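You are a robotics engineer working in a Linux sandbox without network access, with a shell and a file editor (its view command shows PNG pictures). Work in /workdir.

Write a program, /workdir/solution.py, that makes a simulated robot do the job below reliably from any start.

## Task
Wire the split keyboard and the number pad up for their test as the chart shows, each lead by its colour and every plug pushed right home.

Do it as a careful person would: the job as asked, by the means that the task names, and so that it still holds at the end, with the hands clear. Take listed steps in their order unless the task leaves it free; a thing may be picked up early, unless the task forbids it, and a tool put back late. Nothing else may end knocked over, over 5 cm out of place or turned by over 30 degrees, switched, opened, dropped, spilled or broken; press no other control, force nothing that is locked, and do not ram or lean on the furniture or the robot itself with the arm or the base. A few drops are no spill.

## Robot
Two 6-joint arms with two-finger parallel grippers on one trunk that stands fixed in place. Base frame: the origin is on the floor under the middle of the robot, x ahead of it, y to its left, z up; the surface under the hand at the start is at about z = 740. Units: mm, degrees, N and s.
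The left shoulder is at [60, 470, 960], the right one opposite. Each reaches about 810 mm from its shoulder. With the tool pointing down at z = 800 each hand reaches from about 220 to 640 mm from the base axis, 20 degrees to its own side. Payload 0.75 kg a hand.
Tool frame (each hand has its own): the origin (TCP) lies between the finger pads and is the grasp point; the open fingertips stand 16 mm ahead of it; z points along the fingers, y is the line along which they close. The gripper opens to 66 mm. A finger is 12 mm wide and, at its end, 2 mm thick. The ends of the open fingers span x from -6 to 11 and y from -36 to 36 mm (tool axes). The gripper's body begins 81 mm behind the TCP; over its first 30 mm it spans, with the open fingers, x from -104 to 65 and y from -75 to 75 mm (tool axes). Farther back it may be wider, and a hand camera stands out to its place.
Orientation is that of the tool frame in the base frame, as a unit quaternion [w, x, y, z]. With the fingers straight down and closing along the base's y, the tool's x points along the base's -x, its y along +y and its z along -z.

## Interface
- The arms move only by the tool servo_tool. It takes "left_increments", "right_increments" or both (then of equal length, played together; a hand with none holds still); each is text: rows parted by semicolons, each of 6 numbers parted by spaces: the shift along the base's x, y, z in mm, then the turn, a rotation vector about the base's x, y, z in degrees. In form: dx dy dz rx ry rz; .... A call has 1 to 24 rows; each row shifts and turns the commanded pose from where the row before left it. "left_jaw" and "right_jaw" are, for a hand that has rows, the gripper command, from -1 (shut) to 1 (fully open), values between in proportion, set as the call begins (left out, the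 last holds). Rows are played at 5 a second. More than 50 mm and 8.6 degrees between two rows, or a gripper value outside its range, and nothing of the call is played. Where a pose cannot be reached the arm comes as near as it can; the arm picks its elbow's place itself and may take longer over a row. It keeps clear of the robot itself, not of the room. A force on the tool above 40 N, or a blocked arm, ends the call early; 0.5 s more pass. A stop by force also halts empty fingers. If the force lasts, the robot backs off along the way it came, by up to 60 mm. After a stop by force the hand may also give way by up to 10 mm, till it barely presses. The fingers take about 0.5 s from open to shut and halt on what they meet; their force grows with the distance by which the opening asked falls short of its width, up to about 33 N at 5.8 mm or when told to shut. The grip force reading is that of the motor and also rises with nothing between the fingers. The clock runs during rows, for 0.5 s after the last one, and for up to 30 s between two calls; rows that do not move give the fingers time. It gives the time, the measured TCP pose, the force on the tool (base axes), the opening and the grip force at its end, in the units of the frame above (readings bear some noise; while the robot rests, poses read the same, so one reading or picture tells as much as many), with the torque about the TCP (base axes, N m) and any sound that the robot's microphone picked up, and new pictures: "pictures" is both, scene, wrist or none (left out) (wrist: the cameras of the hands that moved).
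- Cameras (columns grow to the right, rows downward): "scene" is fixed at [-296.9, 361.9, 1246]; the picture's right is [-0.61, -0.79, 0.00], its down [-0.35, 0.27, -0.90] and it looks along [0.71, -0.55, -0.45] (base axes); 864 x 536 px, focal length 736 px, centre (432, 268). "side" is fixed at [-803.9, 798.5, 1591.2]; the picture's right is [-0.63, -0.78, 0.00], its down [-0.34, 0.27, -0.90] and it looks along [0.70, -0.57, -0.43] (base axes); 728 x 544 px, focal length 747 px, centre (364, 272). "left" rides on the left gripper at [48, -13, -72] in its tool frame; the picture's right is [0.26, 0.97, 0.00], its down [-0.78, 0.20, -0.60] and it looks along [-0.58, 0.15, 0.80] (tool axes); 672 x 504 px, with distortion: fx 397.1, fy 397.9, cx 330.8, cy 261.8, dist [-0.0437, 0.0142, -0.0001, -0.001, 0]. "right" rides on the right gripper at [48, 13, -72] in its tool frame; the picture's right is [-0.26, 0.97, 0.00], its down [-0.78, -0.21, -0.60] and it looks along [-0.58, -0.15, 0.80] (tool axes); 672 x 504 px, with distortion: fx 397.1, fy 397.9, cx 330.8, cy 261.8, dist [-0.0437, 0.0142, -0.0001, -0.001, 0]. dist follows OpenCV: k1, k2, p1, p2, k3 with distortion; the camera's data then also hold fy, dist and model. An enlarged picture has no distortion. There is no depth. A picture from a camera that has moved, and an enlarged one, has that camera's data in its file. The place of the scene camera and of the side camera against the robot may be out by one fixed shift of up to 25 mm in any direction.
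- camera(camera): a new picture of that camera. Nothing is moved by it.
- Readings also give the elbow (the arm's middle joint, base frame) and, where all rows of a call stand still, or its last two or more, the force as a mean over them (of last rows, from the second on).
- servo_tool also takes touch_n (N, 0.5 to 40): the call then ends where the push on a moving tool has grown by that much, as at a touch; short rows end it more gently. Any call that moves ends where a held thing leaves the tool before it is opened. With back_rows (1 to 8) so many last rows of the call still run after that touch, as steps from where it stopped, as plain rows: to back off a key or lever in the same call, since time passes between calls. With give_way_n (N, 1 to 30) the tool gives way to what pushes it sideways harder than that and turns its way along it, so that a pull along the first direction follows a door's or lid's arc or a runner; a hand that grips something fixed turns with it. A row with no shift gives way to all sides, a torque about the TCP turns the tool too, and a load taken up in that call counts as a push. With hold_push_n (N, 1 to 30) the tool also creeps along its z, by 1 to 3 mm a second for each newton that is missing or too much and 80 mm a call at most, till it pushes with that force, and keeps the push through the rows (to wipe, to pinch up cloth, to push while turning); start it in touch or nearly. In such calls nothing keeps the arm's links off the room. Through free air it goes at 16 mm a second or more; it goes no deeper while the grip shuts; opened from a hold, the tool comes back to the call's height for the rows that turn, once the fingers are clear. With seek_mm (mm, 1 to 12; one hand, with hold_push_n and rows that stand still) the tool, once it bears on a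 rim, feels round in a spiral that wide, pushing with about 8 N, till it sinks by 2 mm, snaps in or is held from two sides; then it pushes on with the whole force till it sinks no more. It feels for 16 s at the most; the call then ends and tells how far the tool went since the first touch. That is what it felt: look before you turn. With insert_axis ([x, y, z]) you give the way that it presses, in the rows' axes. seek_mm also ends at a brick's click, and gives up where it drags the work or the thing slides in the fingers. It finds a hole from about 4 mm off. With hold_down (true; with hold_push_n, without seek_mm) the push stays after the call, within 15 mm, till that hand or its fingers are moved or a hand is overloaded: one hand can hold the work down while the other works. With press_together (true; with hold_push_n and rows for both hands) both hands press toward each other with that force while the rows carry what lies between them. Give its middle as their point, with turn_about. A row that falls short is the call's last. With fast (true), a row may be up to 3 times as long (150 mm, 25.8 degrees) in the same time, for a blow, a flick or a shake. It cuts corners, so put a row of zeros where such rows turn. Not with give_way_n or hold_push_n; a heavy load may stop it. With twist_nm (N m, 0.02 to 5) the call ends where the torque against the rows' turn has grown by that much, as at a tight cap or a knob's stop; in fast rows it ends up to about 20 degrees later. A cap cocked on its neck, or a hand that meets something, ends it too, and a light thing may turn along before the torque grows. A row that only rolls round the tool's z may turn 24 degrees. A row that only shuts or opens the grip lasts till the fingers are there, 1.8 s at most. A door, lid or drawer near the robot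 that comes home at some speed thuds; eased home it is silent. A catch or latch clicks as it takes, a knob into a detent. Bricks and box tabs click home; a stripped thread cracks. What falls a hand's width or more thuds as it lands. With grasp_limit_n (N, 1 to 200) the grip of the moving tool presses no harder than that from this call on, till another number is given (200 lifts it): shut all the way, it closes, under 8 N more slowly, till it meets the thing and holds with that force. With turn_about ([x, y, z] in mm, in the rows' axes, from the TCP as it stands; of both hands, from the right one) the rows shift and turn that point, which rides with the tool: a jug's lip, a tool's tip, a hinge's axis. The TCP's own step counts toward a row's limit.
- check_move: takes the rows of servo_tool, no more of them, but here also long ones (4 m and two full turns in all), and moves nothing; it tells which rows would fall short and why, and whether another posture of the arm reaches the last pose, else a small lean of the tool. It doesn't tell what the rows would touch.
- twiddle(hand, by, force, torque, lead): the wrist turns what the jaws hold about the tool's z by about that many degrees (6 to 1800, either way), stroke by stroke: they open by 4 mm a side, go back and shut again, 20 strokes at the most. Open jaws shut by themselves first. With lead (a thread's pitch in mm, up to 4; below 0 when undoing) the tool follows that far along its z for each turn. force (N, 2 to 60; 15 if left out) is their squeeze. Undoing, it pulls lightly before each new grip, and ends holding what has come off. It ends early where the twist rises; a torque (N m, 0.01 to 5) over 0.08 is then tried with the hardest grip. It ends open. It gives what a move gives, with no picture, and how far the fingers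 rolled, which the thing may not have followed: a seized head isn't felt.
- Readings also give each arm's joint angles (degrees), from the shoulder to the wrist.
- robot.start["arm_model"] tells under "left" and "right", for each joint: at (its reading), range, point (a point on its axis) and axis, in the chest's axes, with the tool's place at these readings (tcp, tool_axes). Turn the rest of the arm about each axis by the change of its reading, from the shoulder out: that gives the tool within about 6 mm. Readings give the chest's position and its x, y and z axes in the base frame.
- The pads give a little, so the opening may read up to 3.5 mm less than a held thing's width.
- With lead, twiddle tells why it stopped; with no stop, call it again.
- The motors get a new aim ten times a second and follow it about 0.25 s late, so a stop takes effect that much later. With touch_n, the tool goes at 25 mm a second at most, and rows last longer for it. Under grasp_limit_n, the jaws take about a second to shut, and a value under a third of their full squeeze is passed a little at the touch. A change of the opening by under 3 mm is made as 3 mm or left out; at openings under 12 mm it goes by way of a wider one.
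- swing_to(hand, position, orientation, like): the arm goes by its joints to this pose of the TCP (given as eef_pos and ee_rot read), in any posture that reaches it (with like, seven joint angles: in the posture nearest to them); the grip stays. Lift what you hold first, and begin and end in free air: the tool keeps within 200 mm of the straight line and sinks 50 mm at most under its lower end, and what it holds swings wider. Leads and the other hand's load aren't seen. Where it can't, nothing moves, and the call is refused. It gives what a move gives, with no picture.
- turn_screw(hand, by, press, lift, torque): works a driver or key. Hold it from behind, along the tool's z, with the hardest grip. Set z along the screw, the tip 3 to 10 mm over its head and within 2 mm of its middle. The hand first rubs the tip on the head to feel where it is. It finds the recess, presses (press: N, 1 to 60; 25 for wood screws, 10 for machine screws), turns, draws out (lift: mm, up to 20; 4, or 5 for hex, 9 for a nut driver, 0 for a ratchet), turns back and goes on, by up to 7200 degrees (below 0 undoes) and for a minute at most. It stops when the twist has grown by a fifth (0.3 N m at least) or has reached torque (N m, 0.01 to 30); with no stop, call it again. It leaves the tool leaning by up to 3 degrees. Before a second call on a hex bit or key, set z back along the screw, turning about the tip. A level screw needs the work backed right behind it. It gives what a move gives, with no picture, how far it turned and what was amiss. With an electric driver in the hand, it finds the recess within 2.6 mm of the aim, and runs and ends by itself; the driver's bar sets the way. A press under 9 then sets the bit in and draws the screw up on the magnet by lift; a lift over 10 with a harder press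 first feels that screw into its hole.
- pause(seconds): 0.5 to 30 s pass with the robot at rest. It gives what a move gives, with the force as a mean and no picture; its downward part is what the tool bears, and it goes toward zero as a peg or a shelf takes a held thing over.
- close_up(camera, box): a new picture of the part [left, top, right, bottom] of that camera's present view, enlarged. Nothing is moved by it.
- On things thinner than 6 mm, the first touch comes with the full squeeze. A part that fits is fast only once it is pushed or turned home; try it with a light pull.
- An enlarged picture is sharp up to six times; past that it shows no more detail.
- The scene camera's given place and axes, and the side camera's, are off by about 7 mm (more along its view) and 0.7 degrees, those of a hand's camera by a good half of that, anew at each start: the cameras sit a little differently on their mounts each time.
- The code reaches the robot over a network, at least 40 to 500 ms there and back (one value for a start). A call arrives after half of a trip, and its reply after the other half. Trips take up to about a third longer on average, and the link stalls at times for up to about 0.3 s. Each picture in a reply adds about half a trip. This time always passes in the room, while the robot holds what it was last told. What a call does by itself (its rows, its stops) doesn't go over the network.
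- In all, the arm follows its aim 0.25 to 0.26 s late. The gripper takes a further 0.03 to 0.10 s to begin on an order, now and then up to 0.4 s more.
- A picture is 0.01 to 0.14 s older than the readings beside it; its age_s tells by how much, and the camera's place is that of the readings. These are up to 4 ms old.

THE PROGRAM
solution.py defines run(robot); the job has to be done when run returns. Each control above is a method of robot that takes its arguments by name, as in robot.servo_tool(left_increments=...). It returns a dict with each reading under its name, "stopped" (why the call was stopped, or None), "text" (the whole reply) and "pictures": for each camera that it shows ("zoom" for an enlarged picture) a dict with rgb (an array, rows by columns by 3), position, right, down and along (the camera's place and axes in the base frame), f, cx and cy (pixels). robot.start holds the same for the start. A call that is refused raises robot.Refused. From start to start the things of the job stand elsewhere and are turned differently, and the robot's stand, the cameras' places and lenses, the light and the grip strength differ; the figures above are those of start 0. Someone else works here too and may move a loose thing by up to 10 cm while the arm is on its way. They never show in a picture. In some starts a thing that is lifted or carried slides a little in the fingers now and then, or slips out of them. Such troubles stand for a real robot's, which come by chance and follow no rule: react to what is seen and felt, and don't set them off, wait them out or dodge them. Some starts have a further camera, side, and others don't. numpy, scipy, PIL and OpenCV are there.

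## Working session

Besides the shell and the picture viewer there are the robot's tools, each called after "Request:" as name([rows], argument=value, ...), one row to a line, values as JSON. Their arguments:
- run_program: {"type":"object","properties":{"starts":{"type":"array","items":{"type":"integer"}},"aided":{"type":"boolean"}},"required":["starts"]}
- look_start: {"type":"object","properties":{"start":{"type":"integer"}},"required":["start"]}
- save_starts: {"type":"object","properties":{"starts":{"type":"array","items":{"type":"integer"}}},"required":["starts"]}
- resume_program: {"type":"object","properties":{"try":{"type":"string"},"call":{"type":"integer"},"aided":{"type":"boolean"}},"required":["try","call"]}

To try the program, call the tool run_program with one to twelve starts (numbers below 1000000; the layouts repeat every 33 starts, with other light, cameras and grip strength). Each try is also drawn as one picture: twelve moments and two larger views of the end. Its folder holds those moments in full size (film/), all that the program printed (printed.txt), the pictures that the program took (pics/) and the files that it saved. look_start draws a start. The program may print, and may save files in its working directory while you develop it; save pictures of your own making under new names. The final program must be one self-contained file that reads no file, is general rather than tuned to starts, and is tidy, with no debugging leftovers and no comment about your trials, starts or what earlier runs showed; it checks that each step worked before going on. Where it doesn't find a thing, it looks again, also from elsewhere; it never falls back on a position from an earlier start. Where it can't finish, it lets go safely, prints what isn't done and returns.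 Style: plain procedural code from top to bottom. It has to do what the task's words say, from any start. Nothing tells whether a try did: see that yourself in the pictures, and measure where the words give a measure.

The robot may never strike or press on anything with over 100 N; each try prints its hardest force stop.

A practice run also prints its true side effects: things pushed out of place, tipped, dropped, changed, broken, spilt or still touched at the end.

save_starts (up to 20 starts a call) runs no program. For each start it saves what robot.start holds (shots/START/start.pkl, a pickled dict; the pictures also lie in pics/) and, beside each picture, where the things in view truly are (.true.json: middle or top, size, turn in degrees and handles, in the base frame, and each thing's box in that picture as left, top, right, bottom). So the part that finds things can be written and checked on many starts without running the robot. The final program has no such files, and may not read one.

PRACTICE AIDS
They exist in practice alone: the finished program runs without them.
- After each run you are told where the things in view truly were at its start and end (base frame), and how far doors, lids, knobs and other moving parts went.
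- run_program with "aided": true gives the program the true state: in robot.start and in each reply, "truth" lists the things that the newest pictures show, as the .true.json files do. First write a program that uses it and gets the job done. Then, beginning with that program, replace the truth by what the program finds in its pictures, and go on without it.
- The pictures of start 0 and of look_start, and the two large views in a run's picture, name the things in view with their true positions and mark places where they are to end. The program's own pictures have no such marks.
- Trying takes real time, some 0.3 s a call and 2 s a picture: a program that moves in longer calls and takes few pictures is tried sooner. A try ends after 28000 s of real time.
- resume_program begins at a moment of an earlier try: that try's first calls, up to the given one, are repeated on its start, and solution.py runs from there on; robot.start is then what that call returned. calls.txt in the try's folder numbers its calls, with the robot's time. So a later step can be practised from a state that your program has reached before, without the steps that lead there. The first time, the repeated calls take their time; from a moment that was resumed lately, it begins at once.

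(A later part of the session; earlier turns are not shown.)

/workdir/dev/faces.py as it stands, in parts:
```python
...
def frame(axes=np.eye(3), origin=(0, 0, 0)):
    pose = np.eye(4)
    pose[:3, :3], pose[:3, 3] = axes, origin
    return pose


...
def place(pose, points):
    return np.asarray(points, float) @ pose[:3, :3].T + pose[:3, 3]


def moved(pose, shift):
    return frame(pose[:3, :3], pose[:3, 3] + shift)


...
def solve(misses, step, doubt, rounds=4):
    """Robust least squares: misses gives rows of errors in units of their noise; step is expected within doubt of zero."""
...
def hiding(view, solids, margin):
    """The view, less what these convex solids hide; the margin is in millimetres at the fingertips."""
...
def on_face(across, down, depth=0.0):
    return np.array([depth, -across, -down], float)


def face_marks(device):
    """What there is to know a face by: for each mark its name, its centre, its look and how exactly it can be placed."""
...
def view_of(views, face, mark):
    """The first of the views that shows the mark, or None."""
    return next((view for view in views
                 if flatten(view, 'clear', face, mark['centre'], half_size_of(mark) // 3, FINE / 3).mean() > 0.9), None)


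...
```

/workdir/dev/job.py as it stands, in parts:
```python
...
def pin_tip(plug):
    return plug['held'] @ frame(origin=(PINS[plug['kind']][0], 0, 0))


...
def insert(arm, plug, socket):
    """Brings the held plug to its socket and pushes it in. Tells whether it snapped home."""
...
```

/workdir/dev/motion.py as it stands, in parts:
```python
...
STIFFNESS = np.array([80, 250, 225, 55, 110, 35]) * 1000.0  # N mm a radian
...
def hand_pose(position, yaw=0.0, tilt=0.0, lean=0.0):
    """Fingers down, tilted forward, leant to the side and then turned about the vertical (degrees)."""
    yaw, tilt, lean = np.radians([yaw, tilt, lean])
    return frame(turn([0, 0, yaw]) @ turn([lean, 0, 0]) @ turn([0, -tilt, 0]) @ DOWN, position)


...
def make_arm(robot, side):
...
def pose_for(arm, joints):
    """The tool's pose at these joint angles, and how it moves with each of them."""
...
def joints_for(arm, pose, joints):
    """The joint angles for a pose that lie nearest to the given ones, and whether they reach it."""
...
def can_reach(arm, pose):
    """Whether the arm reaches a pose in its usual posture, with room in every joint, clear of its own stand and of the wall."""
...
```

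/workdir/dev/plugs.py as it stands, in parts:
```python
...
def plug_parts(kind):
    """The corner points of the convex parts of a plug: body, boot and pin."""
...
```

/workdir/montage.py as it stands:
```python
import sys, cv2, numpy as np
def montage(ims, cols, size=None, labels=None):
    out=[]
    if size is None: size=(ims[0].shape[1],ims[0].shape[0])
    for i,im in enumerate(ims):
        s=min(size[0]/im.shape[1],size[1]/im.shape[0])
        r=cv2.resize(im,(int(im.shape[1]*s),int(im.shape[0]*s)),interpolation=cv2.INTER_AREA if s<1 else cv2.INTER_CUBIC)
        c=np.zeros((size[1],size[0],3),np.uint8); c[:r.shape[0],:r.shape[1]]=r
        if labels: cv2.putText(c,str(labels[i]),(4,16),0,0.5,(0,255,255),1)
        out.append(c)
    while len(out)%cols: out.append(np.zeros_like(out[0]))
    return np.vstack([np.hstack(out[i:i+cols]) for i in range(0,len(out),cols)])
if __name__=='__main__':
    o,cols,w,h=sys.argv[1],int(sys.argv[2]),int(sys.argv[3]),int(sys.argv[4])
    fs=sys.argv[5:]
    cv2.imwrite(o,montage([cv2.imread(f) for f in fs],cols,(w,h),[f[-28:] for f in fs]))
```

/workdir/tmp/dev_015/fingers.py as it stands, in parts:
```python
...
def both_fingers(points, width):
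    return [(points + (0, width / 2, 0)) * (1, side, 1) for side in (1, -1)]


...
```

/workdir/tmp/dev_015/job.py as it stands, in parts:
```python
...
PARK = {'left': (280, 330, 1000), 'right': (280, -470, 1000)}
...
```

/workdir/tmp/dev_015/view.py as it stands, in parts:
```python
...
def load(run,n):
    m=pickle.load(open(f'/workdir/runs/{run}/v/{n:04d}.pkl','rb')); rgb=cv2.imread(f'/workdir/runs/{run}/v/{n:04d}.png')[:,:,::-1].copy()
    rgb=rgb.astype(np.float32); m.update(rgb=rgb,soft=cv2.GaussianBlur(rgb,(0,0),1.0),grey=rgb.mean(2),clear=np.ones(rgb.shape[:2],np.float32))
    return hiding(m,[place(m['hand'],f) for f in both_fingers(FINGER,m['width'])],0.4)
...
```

```bash
cd /workdir; cat > dev/d2.py <<'E'
import sys,pickle,json; sys.path.insert(0,'/workdir/dev')
from job import *
class R: pass
for s in (0,4,19,30):
    r=R(); r.start=pickle.load(open(f'shots/{s}/start.pkl','rb'))
    arms={side:make_arm(r,side) for side in PARK}
    t=json.load(open(f'shots/{s}/pics/000_scene.true.json')) if s==0 else None
for x,y in ((470,-12),(470,-118),(470,58),(470,130),(470,-300),(520,-15),(520,-115),(520,50),(520,130),(420,0)):
    print((x,y))
    for side,arm in arms.items():
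        row=[]
        for tilt in (20,28,35):
            pose=hand_pose((x-28,y,791),0,tilt)
            out, sense = pose[:3, 3] - arm['pivots'][0], arm['axes'][0, 2]
            swing = np.degrees(np.arctan2(out[1], out[0])) * sense
            q,ok=joints_for(arm,pose,np.radians([swing,30,90,0,55,swing]))
            if not ok: row.append('-'); continue
            J=pose_for(arm,q)[1]
            dq=np.linalg.solve(J,[1,0,0,0,0,0])
            C=J[:3]@np.diag(1/STIFFNESS)@J[:3].T
            F=np.linalg.solve(C,[1,0,0])
            row.append('%s ok%d dq %s F %s'%(np.int32(np.degrees(q)),can_reach(arm,pose),np.round(np.degrees(dq[1:3]),2),np.round(F,1)))
        if set(row)!={'-'}: print('  ',side,*row,sep=' | ')
print(np.degrees(arm['limits']))
E
python dev/d2.py | sed -E 's/  +/ /g'; python - <<'E'
import json,glob
for s in range(33):
    t=json.load(open(f'/workdir/shots/{s}/pics/000_scene.true.json'))
    if s==0: print(str(t)[:900])
E
```

```text
(470, -12)
 | left | [ 56 58 47 -18 63 63] ok1 dq [ 0.16 -0.33] F [ 1.1 -1.1 -0.7] | [ 59 56 55 -28 56 72] ok1 dq [ 0.13 -0.26] F [ 1.1 -1.2 -0.7] | [ 60 55 60 -38 53 81] ok1 dq [ 0.11 -0.22] F [ 1.2 -1.2 -0.8]
 | right | [ 55 53 58 -19 58 64] ok1 dq [ 0.13 -0.27] F [ 1.1 1. -0.7] | [ 57 51 64 -30 52 74] ok1 dq [ 0.11 -0.22] F [ 1.2 1.1 -0.8] | [ 59 50 69 -41 48 84] ok1 dq [ 0.1 -0.2] F [ 1.2 1.2 -0.8]
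(470, -118)
 | right | [ 48 38 88 -22 41 63] ok1 dq [ 0.1 -0.2] F [ 1.3 0.9 -0.9] | [ 50 37 93 -37 36 78] ok1 dq [ 0.09 -0.18] F [ 1.4 0.9 -1. ] | [ 52 36 97 -52 34 94] ok1 dq [ 0.08 -0.17] F [ 1.5 1. -1.1]
(470, 58)
 | left | [ 52 45 73 -20 50 64] ok1 dq [ 0.11 -0.22] F [ 1.1 -0.9 -0.8] | [ 55 44 79 -33 44 76] ok1 dq [ 0.1 -0.19] F [ 1.2 -1. -0.9] | [ 57 43 82 -45 42 88] ok1 dq [ 0.09 -0.18] F [ 1.3 -1.1 -0.9]
 | right | - | - | [ 63 67 35 -34 64 74] ok0 dq [ 0.2 -0.4] F [ 1.2 1.4 -0.7]
(470, 130)
 | left | [ 47 36 91 -22 40 63] ok1 dq [ 0.1 -0.2] F [ 1.3 -0.8 -0.9] | [ 49 35 96 -38 35 79] ok1 dq [ 0.09 -0.18] F [ 1.4 -0.9 -1. ] | [ 51 35 100 -54 33 95] ok1 dq [ 0.08 -0.17] F [ 1.6 -1. -1.1]
(470, -300)
 | right | [ 28 22 118 -24 22 50] ok1 dq [ 0.11 -0.21] F [ 1.8 0.5 -1.5] | [ 30 21 124 -56 16 82] ok1 dq [ 0.1 -0.2] F [ 2.3 0.7 -1.8] | [ 32 22 128 -92 17 120] ok1 dq [ 0.09 -0.19] F [ 2.5 0.8 -2. ]
(520, -15)
 | left | - | [ 55 65 36 -25 63 63] ok1 dq [ 0.25 -0.5 ] F [ 1.5 -1.4 -0.8] | [ 56 62 45 -34 56 72] ok1 dq [ 0.18 -0.36] F [ 1.5 -1.4 -0.9]
 | right | [ 51 61 42 -17 64 57] ok1 dq [ 0.22 -0.43] F [ 1.4 1.2 -0.8] | [ 53 57 52 -27 55 66] ok1 dq [ 0.16 -0.32] F [ 1.4 1.3 -0.8] | [ 55 55 58 -37 50 75] ok1 dq [ 0.13 -0.27] F [ 1.5 1.3 -0.9]
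(520, -115)
 | right | [ 44 44 77 -19 45 56] ok1 dq [ 0.13 -0.25] F [ 1.4 0.9 -0.9] | [ 46 42 83 -32 39 69] ok1 dq [ 0.11 -0.22] F [ 1.6 1. -1. ] | [ 48 41 87 -47 35 83] ok1 dq [ 0.1 -0.2] F [ 1.7 1.1 -1.1]
(520, 50)
 | left | [ 49 53 58 -18 56 57] ok1 dq [ 0.16 -0.31] F [ 1.4 -1.1 -0.8] | [ 51 51 65 -29 48 67] ok1 dq [ 0.13 -0.26] F [ 1.5 -1.2 -0.9] | [ 52 50 70 -40 44 78] ok1 dq [ 0.11 -0.23] F [ 1.6 -1.2 -1. ]
(520, 130)
 | left | [ 43 42 80 -19 43 55] ok1 dq [ 0.12 -0.24] F [ 1.5 -0.9 -1. ] | [ 45 40 86 -33 37 69] ok1 dq [ 0.11 -0.22] F [ 1.6 -1. -1.1] | [ 46 40 90 -49 33 85] ok1 dq [ 0.1 -0.2] F [ 1.8 -1.1 -1.2]
(420, 0)
 | left | [ 60 49 65 -20 56 71] ok1 dq [ 0.1 -0.2] F [ 0.9 -0.9 -0.6] | [ 63 48 70 -31 52 81] ok1 dq [ 0.09 -0.17] F [ 0.9 -1. -0.7] | [ 65 48 73 -42 50 90] ok1 dq [ 0.08 -0.15] F [ 1. -1. -0.7]
 | right | [ 60 49 65 -20 56 71] ok1 dq [ 0.1 -0.2] F [ 0.9 0.9 -0.6] | [ 63 48 70 -31 52 81] ok1 dq [ 0.09 -0.17] F [ 0.9 1. -0.7] | [ 65 48 73 -42 50 90] ok1 dq [ 0.08 -0.15] F [ 1. 1. -0.7]
[[-175. -104. 2. -175. -105. -175.]
 [ 175. 70. 178. 175. 126. 175.]]
{'time_s': 0.0, 'things': [{'name': 'red test lead', 'centre': [428.0, 57.0, 743.0], 'corners': [[449.0, -72.0, 745.0], [408.0, 185.0, 745.0], [408.0, 185.0, 745.0], [449.0, -72.0, 745.0]], 'top_z': 746.0, 'box': [172, 311, 353, 401]}, {'name': 'red small jack plug', 'centre': [404.0, 209.0, 745.0], 'size': [11.0, 11.0, 52.0], 'yaw': 9.0, 'tilt': 90, 'foot_top_z': [739.0, 752.0], 'box': [126, 398, 174, 423]}, {'name': 'red small jack plug', 'centre': [453.0, -95.0, 745.0], 'size': [11.0, 11.0, 52.0], 'yaw': -171.0, 'tilt': 90, 'foot_top_z': [739.0, 752.0], 'box': [351, 298, 381, 315]}, {'name': 'blue test lead', 'centre': [278.0, -84.0, 742.0], 'corners': [[272.0, -304.0, 745.0], [273.0, 135.0, 744.0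], [273.0, 135.0, 744.0], [272.0, -304.0, 745.0]], 'top_z': 745.0, 'box': [333, 380, 406, 413]}, {'name': 'blue narrow usb plug', 'centre': [271.0, 155.0, 744.0], 'size': [15.0, 9.0, 44.0], '
```

```bash
cd /workdir; awk '/CHECKPOINT 909/,/CHECKPOINT 1260/' runs/018_start0/out.txt | grep -vE "^    #|^feel|^held" | sed -E 's/  +/ /g' | cut -c1-140 | head -24; python dev/view.py 018_0:455,910,911,734 2 600
```

```text
CHECKPOINT 909 blue left half
again left half USB [-0.32 -0.65 -0.13 -0.61 -1.84 -0.9 ] 7 9
down on blue [341.58 136.66 744.51] 130 []
overview -10 460 [[]]
overview 0 460 [[]]
overview -10 300 [[(0.97, np.int32(451), np.int32(-13))]]
down on blue [451. -13. 744.45] 55 [(0.92, array([-17, -7], dtype=int32))]
 fit blue narrow usb [447.71 -13.66 742.8 0.26 -0.71 27.96] 0.90 [0.62]
PLUG blue narrow usb [447.71 -13.66 742.8 0.26 -0.71 27.96] left half room 34.76
MOVE to [367.37 65.56 742.62 0. 0. 27.96]
PICK right {'behind': 17.0, 'tilt': 20.0, 'lean': 0.0, 'turned': 0.0, 'width': 15.0, 'opening': 28.0, 'aside': 0.0, 'squeeze': 0.0}
 fit blue narrow usb [450.84 -8.38 745.23 1.33 -1. 28.51] 0.90 [0.23]
down [-0.1 1.04 -1.34 0.1 -0.65 -0.22]
gripped 13.90 True [-12.43 -1.29 20.11 1.13 19.26 -0.4 ]
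put -1 [2.14 3.45 4.1 ]
down on blue [355. 58.99 742.62] 130 [(0.93, array([8, 4], dtype=int32))]
 fit blue narrow usb [373.1 72.28 741.22 -3.14 0.02 46.97] 0.94 [0.63]
PLUG blue narrow usb [373.1 72.28 741.22 -3.14 0.02 46.97] left half room 102.72
PICK left {'behind': 13.0, 'tilt': 20.0, 'lean': 0.0, 'turned': 0.0, 'width': 15.0, 'opening': 28.0, 'aside': 0.0, 'squeeze': 0.5}
 fit blue narrow usb [371.2 67.22 745.2 -1.21 1.4 46.38] 0.93 [0.93]
down [-0.76 -2.45 0.17 0.37 0.21 0.18]
gripped 13.90 True [-8.05 2.39 17.68 -0.32 21.54 0.22]
face [477.02 22.64 778.03 -1.8 -4.03 -2.34] 1 1 w 0.00
face [476.93 22.95 777.9 -1.8 -4.03 -2.34] 1 1 m 0.00Traceback (most recent call last):
  File "/workdir/dev/view.py", line 37, in <module>
    v=load(run,int(n.rstrip('p'))); ims.append(overlay(v,[] if n.endswith('p') else ms)); lab.append(a.split(':')[0]+' '+n)
  File "/workdir/dev/view.py", line 6, in load
    m=pickle.load(open(f'/workdir/runs/{run}/v/{n:04d}.pkl','rb')); rgb=cv2.imread(f'/workdir/runs/{run}/v/{n:04d}.png')[:,:,::-1].copy()
                  ~~~~^^^^^^^^^^^^^^^^^^^^^^^^^^^^^^^^^^^^^^^^^^^
FileNotFoundError: [Errno 2] No such file or directory: '/workdir/runs/018_start0/v/0910.pkl'
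```

```bash
cd /workdir; ls runs/018_start0/v | awk -F. '$2=="png"{print $1}' | awk '$1>440 && $1<735' | tr '\n' ' '; awk '/CHECKPOINT 456/,/CHECKPOINT 731/' runs/018_start0/out.txt | grep -E "^(PLUG|PICK|MOVE|SWEEP|CHECK|TRY|down on)|heard" | sed -E 's/  +/ /g' | cut -c1-140 | head -40; awk '/CHECKPOINT 346/,/CHECKPOINT 456/' runs/018_start0/out.txt | tail -12 | sed -E 's/  +/ /g' | cut -c1-150
```

```text
0455 0456 0459 0460 0462 0463 0465 0482 0483 0485 0491 0494 0495 0497 0498 0521 0522 0524 0525 0527 0529 0530 0532 0547 0548 0550 0567 0568 0570 0587 0588 0590 0607 0608 0610 0626 0627 0629 0636 0639 0640 0642 0643 0660 0661 0663 0664 0666 0667 0669 0679 0680 0682 0698 0699 0701 0708 0711 0712 0714 0715 0730 0731 0733 0734 CHECKPOINT 456 white microphone
down on white [ 409.53 -463.55 747.52] 130 [(0.95, array([0, 0], dtype=int32)), (0.36, array([-54, 64], dtype=int32))]
PLUG white large jack [ 407.6 -477.32 749. -6.62 -1.03 -96.2 ] microphone room 61.76
MOVE to [ 394.9 -490.91 747.78 0. 0. -45. ]
PICK right {'behind': 17.0, 'tilt': 5.0, 'lean': 0.0, 'turned': 0.0, 'width': 14.8, 'opening': 27.8, 'aside': 0.0, 'squeeze': 0.0}
down on white [ 385. -481.01 747.78] 130 [(0.91, array([ 2, -23], dtype=int32)), (0.39, array([ 60, -105], dtype=int32))]
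PLUG white large jack [ 393. -517.13 749.4 0.99 -0.89 -63.79] microphone room 83.69
PICK right {'behind': 17.0, 'tilt': 20.0, 'lean': 0.0, 'turned': 0.0, 'width': 14.8, 'opening': 27.8, 'aside': 0.0, 'squeeze': 0.0}
 #515 r 2 at [ 452.1 -446. 792.7] aim [27.48 -7.37 19.85] F [-23. 3. -3.] w 13.40 heard: snap t648/563
TRY large jack microphone 0 home True [31.5 2.16 -0.24]
CHECKPOINT 522 white tester
down on white [ 419.36 -146.13 746.64] 130 [(0.82, array([-14, -63], dtype=int32)), (0.46, array([ 71, -75], dtype=int32)), (0.43, array([11
down on white [ 405. -210. 747.41] 50 [(0.93, array([6, 0], dtype=int32))]
PLUG white large jack [ 411.55 -195.28 748.79 2.63 1.55 86.39] tester room 62.46
MOVE to [ 424.9 -171.11 748.64 0. 0. 45. ]
PICK right {'behind': 9.0, 'tilt': 5.0, 'lean': -15.0, 'turned': 0.0, 'width': 14.8, 'opening': 27.8, 'aside': 0.0, 'squeeze': 0.0}
down on white [ 415. -181.01 748.64] 130 [(0.87, array([ 2, -5], dtype=int32)), (0.46, array([ 80, -33], dtype=int32)), (0.4, array([ 78, -7
PLUG white large jack [ 420.98 -173. 748.93 9.04 5.87 70.73] tester room 56.16
MOVE to [ 424.9 -151.11 748.82 0. 0. 45. ]
PICK right {'behind': 17.0, 'tilt': 5.0, 'lean': 0.0, 'turned': 0.0, 'width': 14.8, 'opening': 27.8, 'aside': 0.0, 'squeeze': 0.0}
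down on white [ 415. -161.01 748.82] 130 [(0.79, array([ -4, -13], dtype=int32)), (0.47, array([ 78, -61], dtype=int32)), (0.41, array([90, 
PLUG white large jack [ 416. -160.33 748.87 -1.24 -0.87 74.4 ] tester room 59.99
MOVE to [ 424.9 -131.11 748.88 0. 0. 45. ]
PICK right {'behind': 17.0, 'tilt': 5.0, 'lean': 0.0, 'turned': 0.0, 'width': 14.8, 'opening': 27.8, 'aside': 0.0, 'squeeze': 0.0}
down on white [ 415. -141.01 748.88] 130 [(0.82, array([ -2, -25], dtype=int32)), (0.44, array([ 76, -87], dtype=int32)), (0.42, array([ 88,
PLUG white large jack [ 416.95 -153.95 748.64 6.02 6.67 70.42] tester room 59.74
MOVE to [ 404.69 -127.82 749.09 0. 0. 70.42]
PICK right {'behind': 17.0, 'tilt': 5.0, 'lean': 0.0, 'turned': 0.0, 'width': 14.8, 'opening': 27.8, 'aside': 0.0, 'squeeze': 0.0}
down on white [ 400. -141.01 749.09] 130 [(0.85, array([ -2, -27], dtype=int32)), (0.46, array([108, -17], dtype=int32)), (0.43, array([ 96,
PLUG white large jack [ 397.19 -154.92 747.74 0.15 4.64 91.83] tester room 74.42
MOVE to [ 379.9 -171.11 748.42 0. 0. 45. ]
PICK right {'behind': 17.0, 'tilt': 20.0, 'lean': -8.0, 'turned': 0.0, 'width': 14.8, 'opening': 27.8, 'aside': 0.0, 'squeeze': 0.0}
down on white [ 370. -181.01 748.42] 130 [(0.84, array([ 4, -3], dtype=int32))]
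PLUG white large jack [ 381.39 -173.35 747.85 -2.19 -0.91 54.83] tester room 99.24
PICK right {'behind': 17.0, 'tilt': 20.0, 'lean': 0.0, 'turned': 0.0, 'width': 14.8, 'opening': 27.8, 'aside': 0.0, 'squeeze': 0.0}
 #654 r 3 at [ 454. -301.6 792.7] aim [ 25.92 -11.13 14.12] F [-22. -1. 2.] w 13.40 heard: snap t842/762
TRY large jack tester 0 home True [30.77 3.06 1.7 ]
CHECKPOINT 661 yellow tester
down on yellow [ 354.63 -107.97 742.72] 130 [(0.72, array([ 0, -1], dtype=int32))]
PLUG yellow wide usb [ 356.2 -122.78 743.94 2.74 -4.8 -80.82] tester room 117.26
push 20 [ 4.57 -0.15 1.81] True [-18.9 0.6 3.4]
 #450 l 3 at [455. -10.9 794.3] aim [69.9 49.21 8.19] F [-34. 18. 4.] w 13.80 t565/493
push 20 [ 4.84 -0.33 1.74] True [-33.9 18.4 4.1]
TRY narrow usb left half 0 home True [ 4.84 -0.33 1.74]
 #451 l 3 at [454.9 -10.7 793.9] aim [ 1.45 -1.54 0.23] F [-4. 4. 2.] w 13.80 t566/494
 #452 l 2 at [455.1 -11.2 794.1] aim [ 1.25 -1.04 0.03] F [-4. 5. 1.] w 26.90 t567/495
 #453 l 6 at [434.8 -11.9 864.4] aim [-2.39 -0.79 8.99] F [ 10. -15. -2.] w 26.90 t569/496
 #454 l 2 at [403.8 -13.3 850.4] aim [0.19 0.21 8.7 ] F [ 8. -15. -2.] w 65.80 t570/496
again left half USB [2.31 0.8 0.79 0.03 0.06 0.26] 7 8
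gap [-0.8 0.1 1.29 -0.32 -1.18 0.2 ] 0.83
RESULT blue left half True
CHECKPOINT 456 white microphone
```

```bash
cd /workdir; python dev/view.py 018_0:455,456p,527p,529p,666p,734p 3 520
```

```text
(no output)
```

View /workdir/tmp/m.png

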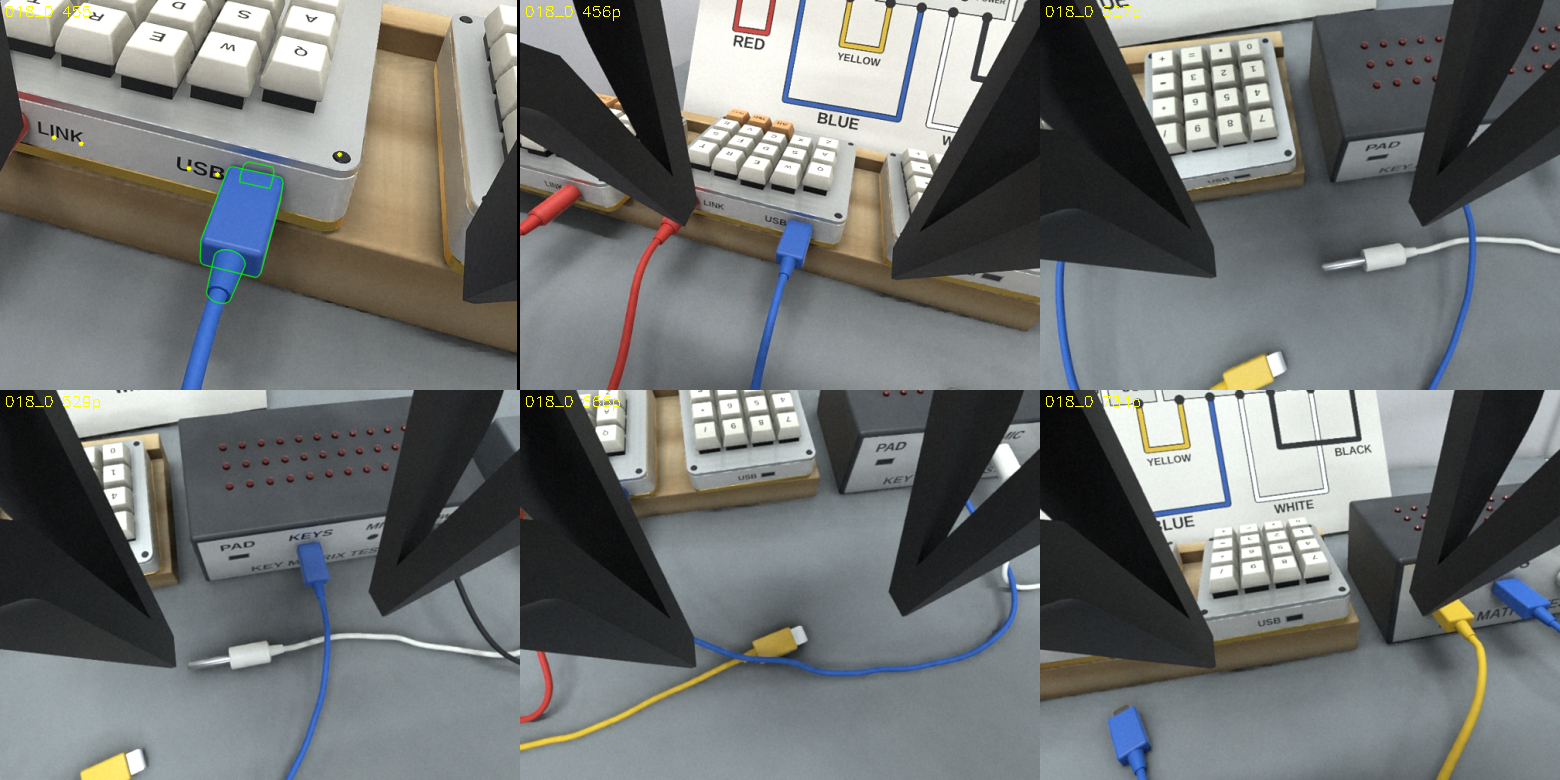

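```bash
cd /workdir; awk '/CHECKPOINT 661/,/CHECKPOINT 731/' runs/018_start0/out.txt | grep -vE "^feel|^push" | sed -E 's/  +/ /g' | cut -c1-150 | sed -n 6,62p; python dev/view.py 018_0:669,679p,680,698p,699,701 3 520
```

```text
 fit yellow wide usb [ 356.2 -122.78 743.94 2.74 -4.8 -80.82] 0.71 [0.54, 0.46, 0.45]
PLUG yellow wide usb [ 356.2 -122.78 743.94 2.74 -4.8 -80.82] tester room 117.26
PICK right {'behind': 17.0, 'tilt': 20.0, 'lean': 0.0, 'turned': 0.0, 'width': 16.0, 'opening': 25.5, 'aside': 1.8, 'squeeze': 6.0}
 #668 r 20 at [356. -91.1 788.9] aim [1.75 2.21 0.58] F [ 1. -1. 2.] w 44.50 t860/777
 fit yellow wide usb [ 354.17 -115.45 744.99 2.59 -0.45 -81.22] 0.67 [0.39]
 #670 r 2 at [354.6 -99.3 773.1] aim [ 4.81 5.62 13.03] F [ 6. 10. -4.] w 25.40 t861/779
 #671 r 2 at [353.8 -98. 773.6] aim [ 1.26 8.41 13.68] F [ 7. 10. -5.] w 25.40 t862/780
 #672 r 6 at [354.9 -93. 768.9] aim [ 1.84 4.22 -6.32] F [-8. -4. 2.] w 25.90 t864/782
down [ -0.23 2.39 -11.54 -0.98 0.49 -0.06]
 #673 r 2 at [355.6 -92.2 770.4] aim [ 3.97 6.06 11.52] F [ 6. 9. -2.] w 25.60 t865/785
 #674 r 4 at [355.6 -92.2 770.9] aim [ 3.97 6.06 11.02] F [ 6. 9. -1.] w 0.00 t866/788
gripped 0.00 False [-12.84 -5.66 31.89 0.86 20.67 -0.64]
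 #675 r 2 at [355.7 -91.9 770.9] aim [4.12 5.82 9.58] F [ 4. 6. -0.] w 0.00 t868/790
 #676 r 2 at [355.3 -92.9 771.5] aim [4.52 6.82 8.98] F [ 1. 2. -1.] w 28.00 t869/793
 #677 r 6 at [350.3 -72. 845.9] aim [ 2.39 8.34 17.28] F [ 0. 1. -5.] w 28.00 t871/795
 #678 r 18 at [ 348.5 -101.3 888.8] aim [ 1.1 1.83 -0.35] F [-1. -1. 2.] w 65.90 t875/797
down on yellow [ 352.03 -101.62 745.3 ] 130 [(0.74, array([ 0, -7], dtype=int32))]
 fit yellow wide usb [ 355.53 -122.49 743.18 2.22 -4.92 -81.78] 0.72 [0.54, 0.46, 0.45]
PLUG yellow wide usb [ 355.53 -122.49 743.18 2.22 -4.92 -81.78] tester room 117.69
MOVE to [ 372.01 -174.86 742.67 0. 0. -81.75]
PICK right {'behind': 39.0, 'tilt': 20.0, 'lean': 0.0, 'turned': 0.0, 'width': 5.5, 'opening': 15.0, 'aside': -1.8, 'squeeze': 4.8}
 #681 r 20 at [345.6 -82. 786.7] aim [ 2.26 1.59 -0.64] F [1. 1. 3.] w 45.00 t880/803
 fit yellow wide usb [ 353.47 -116.24 745.5 2.36 -1.07 -81.83] 0.63 [0.51]
 #683 r 2 at [348.8 -77.8 775.5] aim [ 2.04 0.68 -0.94] F [-0. 2. 3.] w 15.00 t882/804
 #684 r 2 at [346.1 -77.6 774.9] aim [ 2.97 6.8 11.02] F [ 3. 3. -4.] w 15.00 t883/806
 #685 r 6 at [347.3 -73.4 762.2] aim [ 0.36 0.98 -4.62] F [0. 2. 6.] w 15.00 t885/810
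down [ 1.44 1.71 -4.62 -1.06 0.76 -0.3 ]
 #686 r 2 at [346.9 -73.8 762.2] aim [ 5.39 6.82 10.34] F [-2. -4. -0.] w 15.00 t886/812
 #687 r 4 at [347.4 -73.7 762.6] aim [4.89 6.72 9.94] F [-2. -3. -0.] w 2.70 t887/815
gripped 2.70 True [-34.81 -0.78 30.45 1.36 20.15 -0.95]
 #688 r 3 at [347.3 -76.2 791.1] aim [ 6.21 6.83 16.21] F [ 0. 0. -6.] w 2.60 t888/818
 #689 r 6 at [ 367.8 -136.1 772.8] aim [ 0.53 2.36 -0.78] F [-1. 1. 2.] w 2.60 heard: pop t890/822
 #690 r 3 at [ 364.4 -132.1 765.2] aim [0.68 6.97 1.37] F [-5. -7. 3.] w 2.60 t892/826
 #691 r 3 at [ 364.7 -131.6 761.5] aim [ 2.59 -1.42 -2.69] F [0. 2. 5.] w 2.60 t893/829
 #692 r 2 at [ 364.8 -131.9 760.5] aim [ 2.32 -1.02 -6.73] F [-5. -5. 10.] w 2.60 t894/831
put -1 [-1.42 3.03 5.14]
 #693 r 2 at [ 363.4 -132.2 762.3] aim [ 3.15 8.84 10.88] F [ 3. 4. -3.] w 2.70 t895/833
 #694 r 2 at [ 363. -132.2 762.5] aim [1.49 7.44 5.83] F [-1. -3. -0.] w 2.70 t896/835
 #695 r 2 at [ 361.9 -131.3 762.7] aim [2.59 6.54 5.63] F [-0. -1. -1.] w 17.80 t897/837
 #696 r 6 at [ 357. -108.2 836.1] aim [ 2.78 6.87 14.53] F [ 0. -0. -5.] w 17.80 t899/838
 #697 r 19 at [ 365.1 -159.7 888.2] aim [ 1.31 0.23 -1.95] F [0. 0. 4.] w 65.90 t904/840
down on yellow [ 370. -161.01 742.67] 130 [(0.97, array([14, -3], dtype=int32))]
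 fit yellow wide usb [ 391.35 -177.08 742.51 -3.11 -1.72 -61.19] 0.90 [0.59, 0.57, 0.24]
PLUG yellow wide usb [ 391.35 -177.08 742.51 -3.11 -1.72 -61.19] tester room 88.06
PICK right {'behind': 17.0, 'tilt': 20.0, 'lean': 0.0, 'turned': 0.0, 'width': 16.0, 'opening': 29.0, 'aside': 0.0, 'squeeze': 0.0}
 #700 r 17 at [ 374. -149.6 785.3] aim [ 2.21 2.17 -1.05] F [0. 0. 2.] w 45.00 t908/844
 fit yellow wide usb [ 389.88 -168.79 745.59 2.24 -1.39 -60.64] 0.81 [0.61]
 #702 r 2 at [ 382.6 -155.5 775.1] aim [ 2.53 2.14 -1.28] F [1. 1. 3.] w 29.00 t910/846
 #703 r 2 at [ 380.7 -152.1 775.3] aim [4.19 6.04 9.34] F [ 6. 6. -4.] w 29.00 t911/847
 #704 r 6 at [ 381.6 -153.5 759.2] aim [ 4.25 0.42 -2.89] F [-2. -3. 7.] w 28.80 t913/848
down [-1.23 0.27 -0.55 0.01 0.23 -0.18]
 #705 r 2 at [ 381.6 -153.5 759.3] aim [6.05 6.06 9.11] F [ 2. 1. -2.] w 29.00 t914/848
 #706 r 4 at [ 381.8 -153.5 759.6] aim [5.85 6.06 8.81] F [ 0. 1. -0.] w 15.00 t915/850
gripped 15.00 True [-11.53 -0.48 19.03 2.53 19.7 -0.61]
 #707 r 5 at [ 381.2 -151.4 824.8] aim [ 4.13 8.09 12.89] F [ 3. 3. -5.] w 15.00 t917/852
held [-12. -0.05 18.86 2.44 19.45 -0.79] 0.76
 #709 r 12 at [ 413.9 -207.5 811.7] aim [5.67 5.49 2.31] F [-5. -4. 1.] w 15.00 t920/858
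```

View /workdir/tmp/m.png

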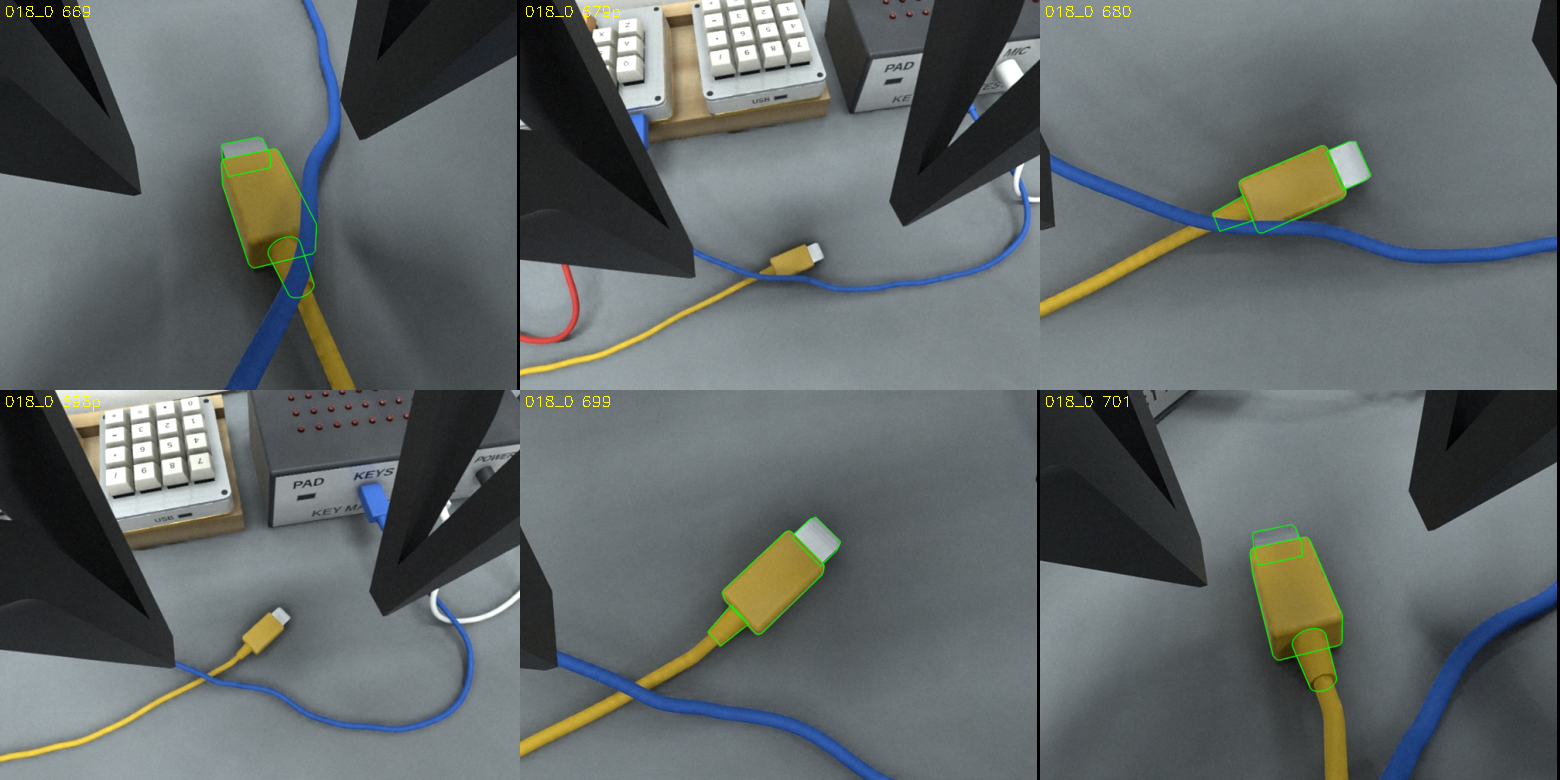

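```bash
cd /workdir; cat > dev/d1.py <<'E'
import sys,pickle; sys.path.insert(0,'/workdir/dev')
from job import *
from view import load
def seen(v,hand,width,parts=()):
    mount=inverse(v['hand'])@v['pose']
    w={**v,'pose':hand@mount,'clear':np.ones(v['clear'].shape,np.float32)}
    w=hiding(w,[place(hand,f) for f in both_fingers(FINGER,width)],0.4)
    return hiding(w,parts,0.3) if len(parts) else w
for side,run,n in (('left','018_start0',244),('right','018_start0',734)):
    v=load(run,n)
    marks=face_marks('left half')
    for tilt in (20,30):
        for before in ((-70,0,72),(-60,0,80),(-50,0,88)):
            row=[]
            for across in (-45,-35,-25,-15,0,15,25,35,45):
                hand=hand_pose(on_face(across,0)+before,0,tilt)
                row.append(''.join((m['name'][0] if m['centre'][0]<50 else 'r') if view_of([seen(v,hand,66),seen(v,hand,0)],np.eye(4),m) else '.' for m in marks[4:]))
            print(side,tilt,before,*row)
    for dev,label in (('right half','LINK'),('number pad','USB'),('tester','MIC'),('tester','PAD')):
        kind,across=FACES[dev]['sockets'][label]
        m=[m for m in face_marks(dev) if m['name']=='mouth' and abs(m['centre'][1]+across)<1][0]
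        for tilt in (20,30):
            h=hand_pose((0,0,0),0,tilt); h=moved(h,np.array([-17,0,-1])-place(h,PINCH)); plug={'kind':kind,'held':inverse(h)}
            out=[]
            for back in (12,18,24):
                row=''
                for y in range(-14,15,2):
                    hand=frame(origin=on_face(across,0)+(-back,y,0))@inverse(pin_tip(plug))
                    w=seen(v,hand,BODIES[kind][0]-1.2,[place(hand@plug['held'],p) for p in plug_parts(kind)])
                    row+=('M' if y else 'O') if view_of([w],np.eye(4),m) else ('.' if y else 'o')
                out.append(row)
            print('   ',side,kind,tilt,*out)
E
python dev/d1.py
```

```text
left 20 (-70, 0, 72) srs. srs. srsr srsr srsr .rsr .rsr srsr srsr
left 20 (-60, 0, 80) srs. srs. srs. srsr srsr srsr srsr srsr srsr
left 20 (-50, 0, 88) srsr srs. srs. srsr srsr srsr srsr srsr srsr
left 30 (-70, 0, 72) srsr srs. srs. srsr srsr srsr srsr srsr srsr
left 30 (-60, 0, 80) srsr srsr srsr srsr srsr srsr srsr srsr srsr
left 30 (-50, 0, 88) srsr srsr srsr srsr srsr srsr srsr srsr srsr
    left small jack 20 ..MMMMMO....... .MMMMMMO....... MMMMMMMO.......
    left small jack 30 ..MMMMMO....... .MMMMMMO....... .MMMMMMO.......
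    left narrow usb 20 ..MMMMMO....... .MMMMMMOM...... MMMMMMMOM......
    left narrow usb 30 ...MMMMO....... ..MMMMMO....... .MMMMMMO.......
    left large jack 20 MMMMMMMOM...... MMMMMMMOM...... MMMMMMMOM......
    left large jack 30 MMMM...o....... MMMMMMMO....... MMMMMMMOM......
    left wide usb 20 ..MMMMMO....... .MMMMMMO....... MMMMMMMO.......
    left wide usb 30 ...M...o....... ..MMMMMO....... .MMMMMMO.......
right 20 (-70, 0, 72) sr.r sr.r sr.r srsr srsr srsr s.sr s.sr s.sr
right 20 (-60, 0, 80) srsr srsr srsr srsr srsr s.sr s.sr s.sr srsr
right 20 (-50, 0, 88) srsr srsr srsr srsr srsr s.sr srsr srsr srsr
right 30 (-70, 0, 72) srsr srsr srsr srsr srsr s.sr srsr srsr srsr
right 30 (-60, 0, 80) srsr srsr srsr srsr srsr srsr srsr srsr srsr
right 30 (-50, 0, 88) srsr srsr srsr srsr srsr srsr srsr srsr srsr
    right small jack 20 .......o...MMMM .......o...MMMM .......o...MMMM
    right small jack 30 .......o...MMM. .......o...MMMM .......o....MMM
    right narrow usb 20 .......o.MMMMM. .......o.MMMMMM .......o.MMMMMM
    right narrow usb 30 .......o.MMMMM. .......o.MMMMMM .......o.MMMMMM
    right large jack 20 .......o..MMMMM .......o.MMMMMM .......o.MMMMMM
    right large jack 30 .......o...MMMM .......o..MMMMM .......o..MMMMM
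    right wide usb 20 .......o.MMMMM. .......o.MMMMMM .......o.MMMMMM
    right wide usb 30 .......o...MM.. .......o.MMMMMM .......o..MMMMM
```

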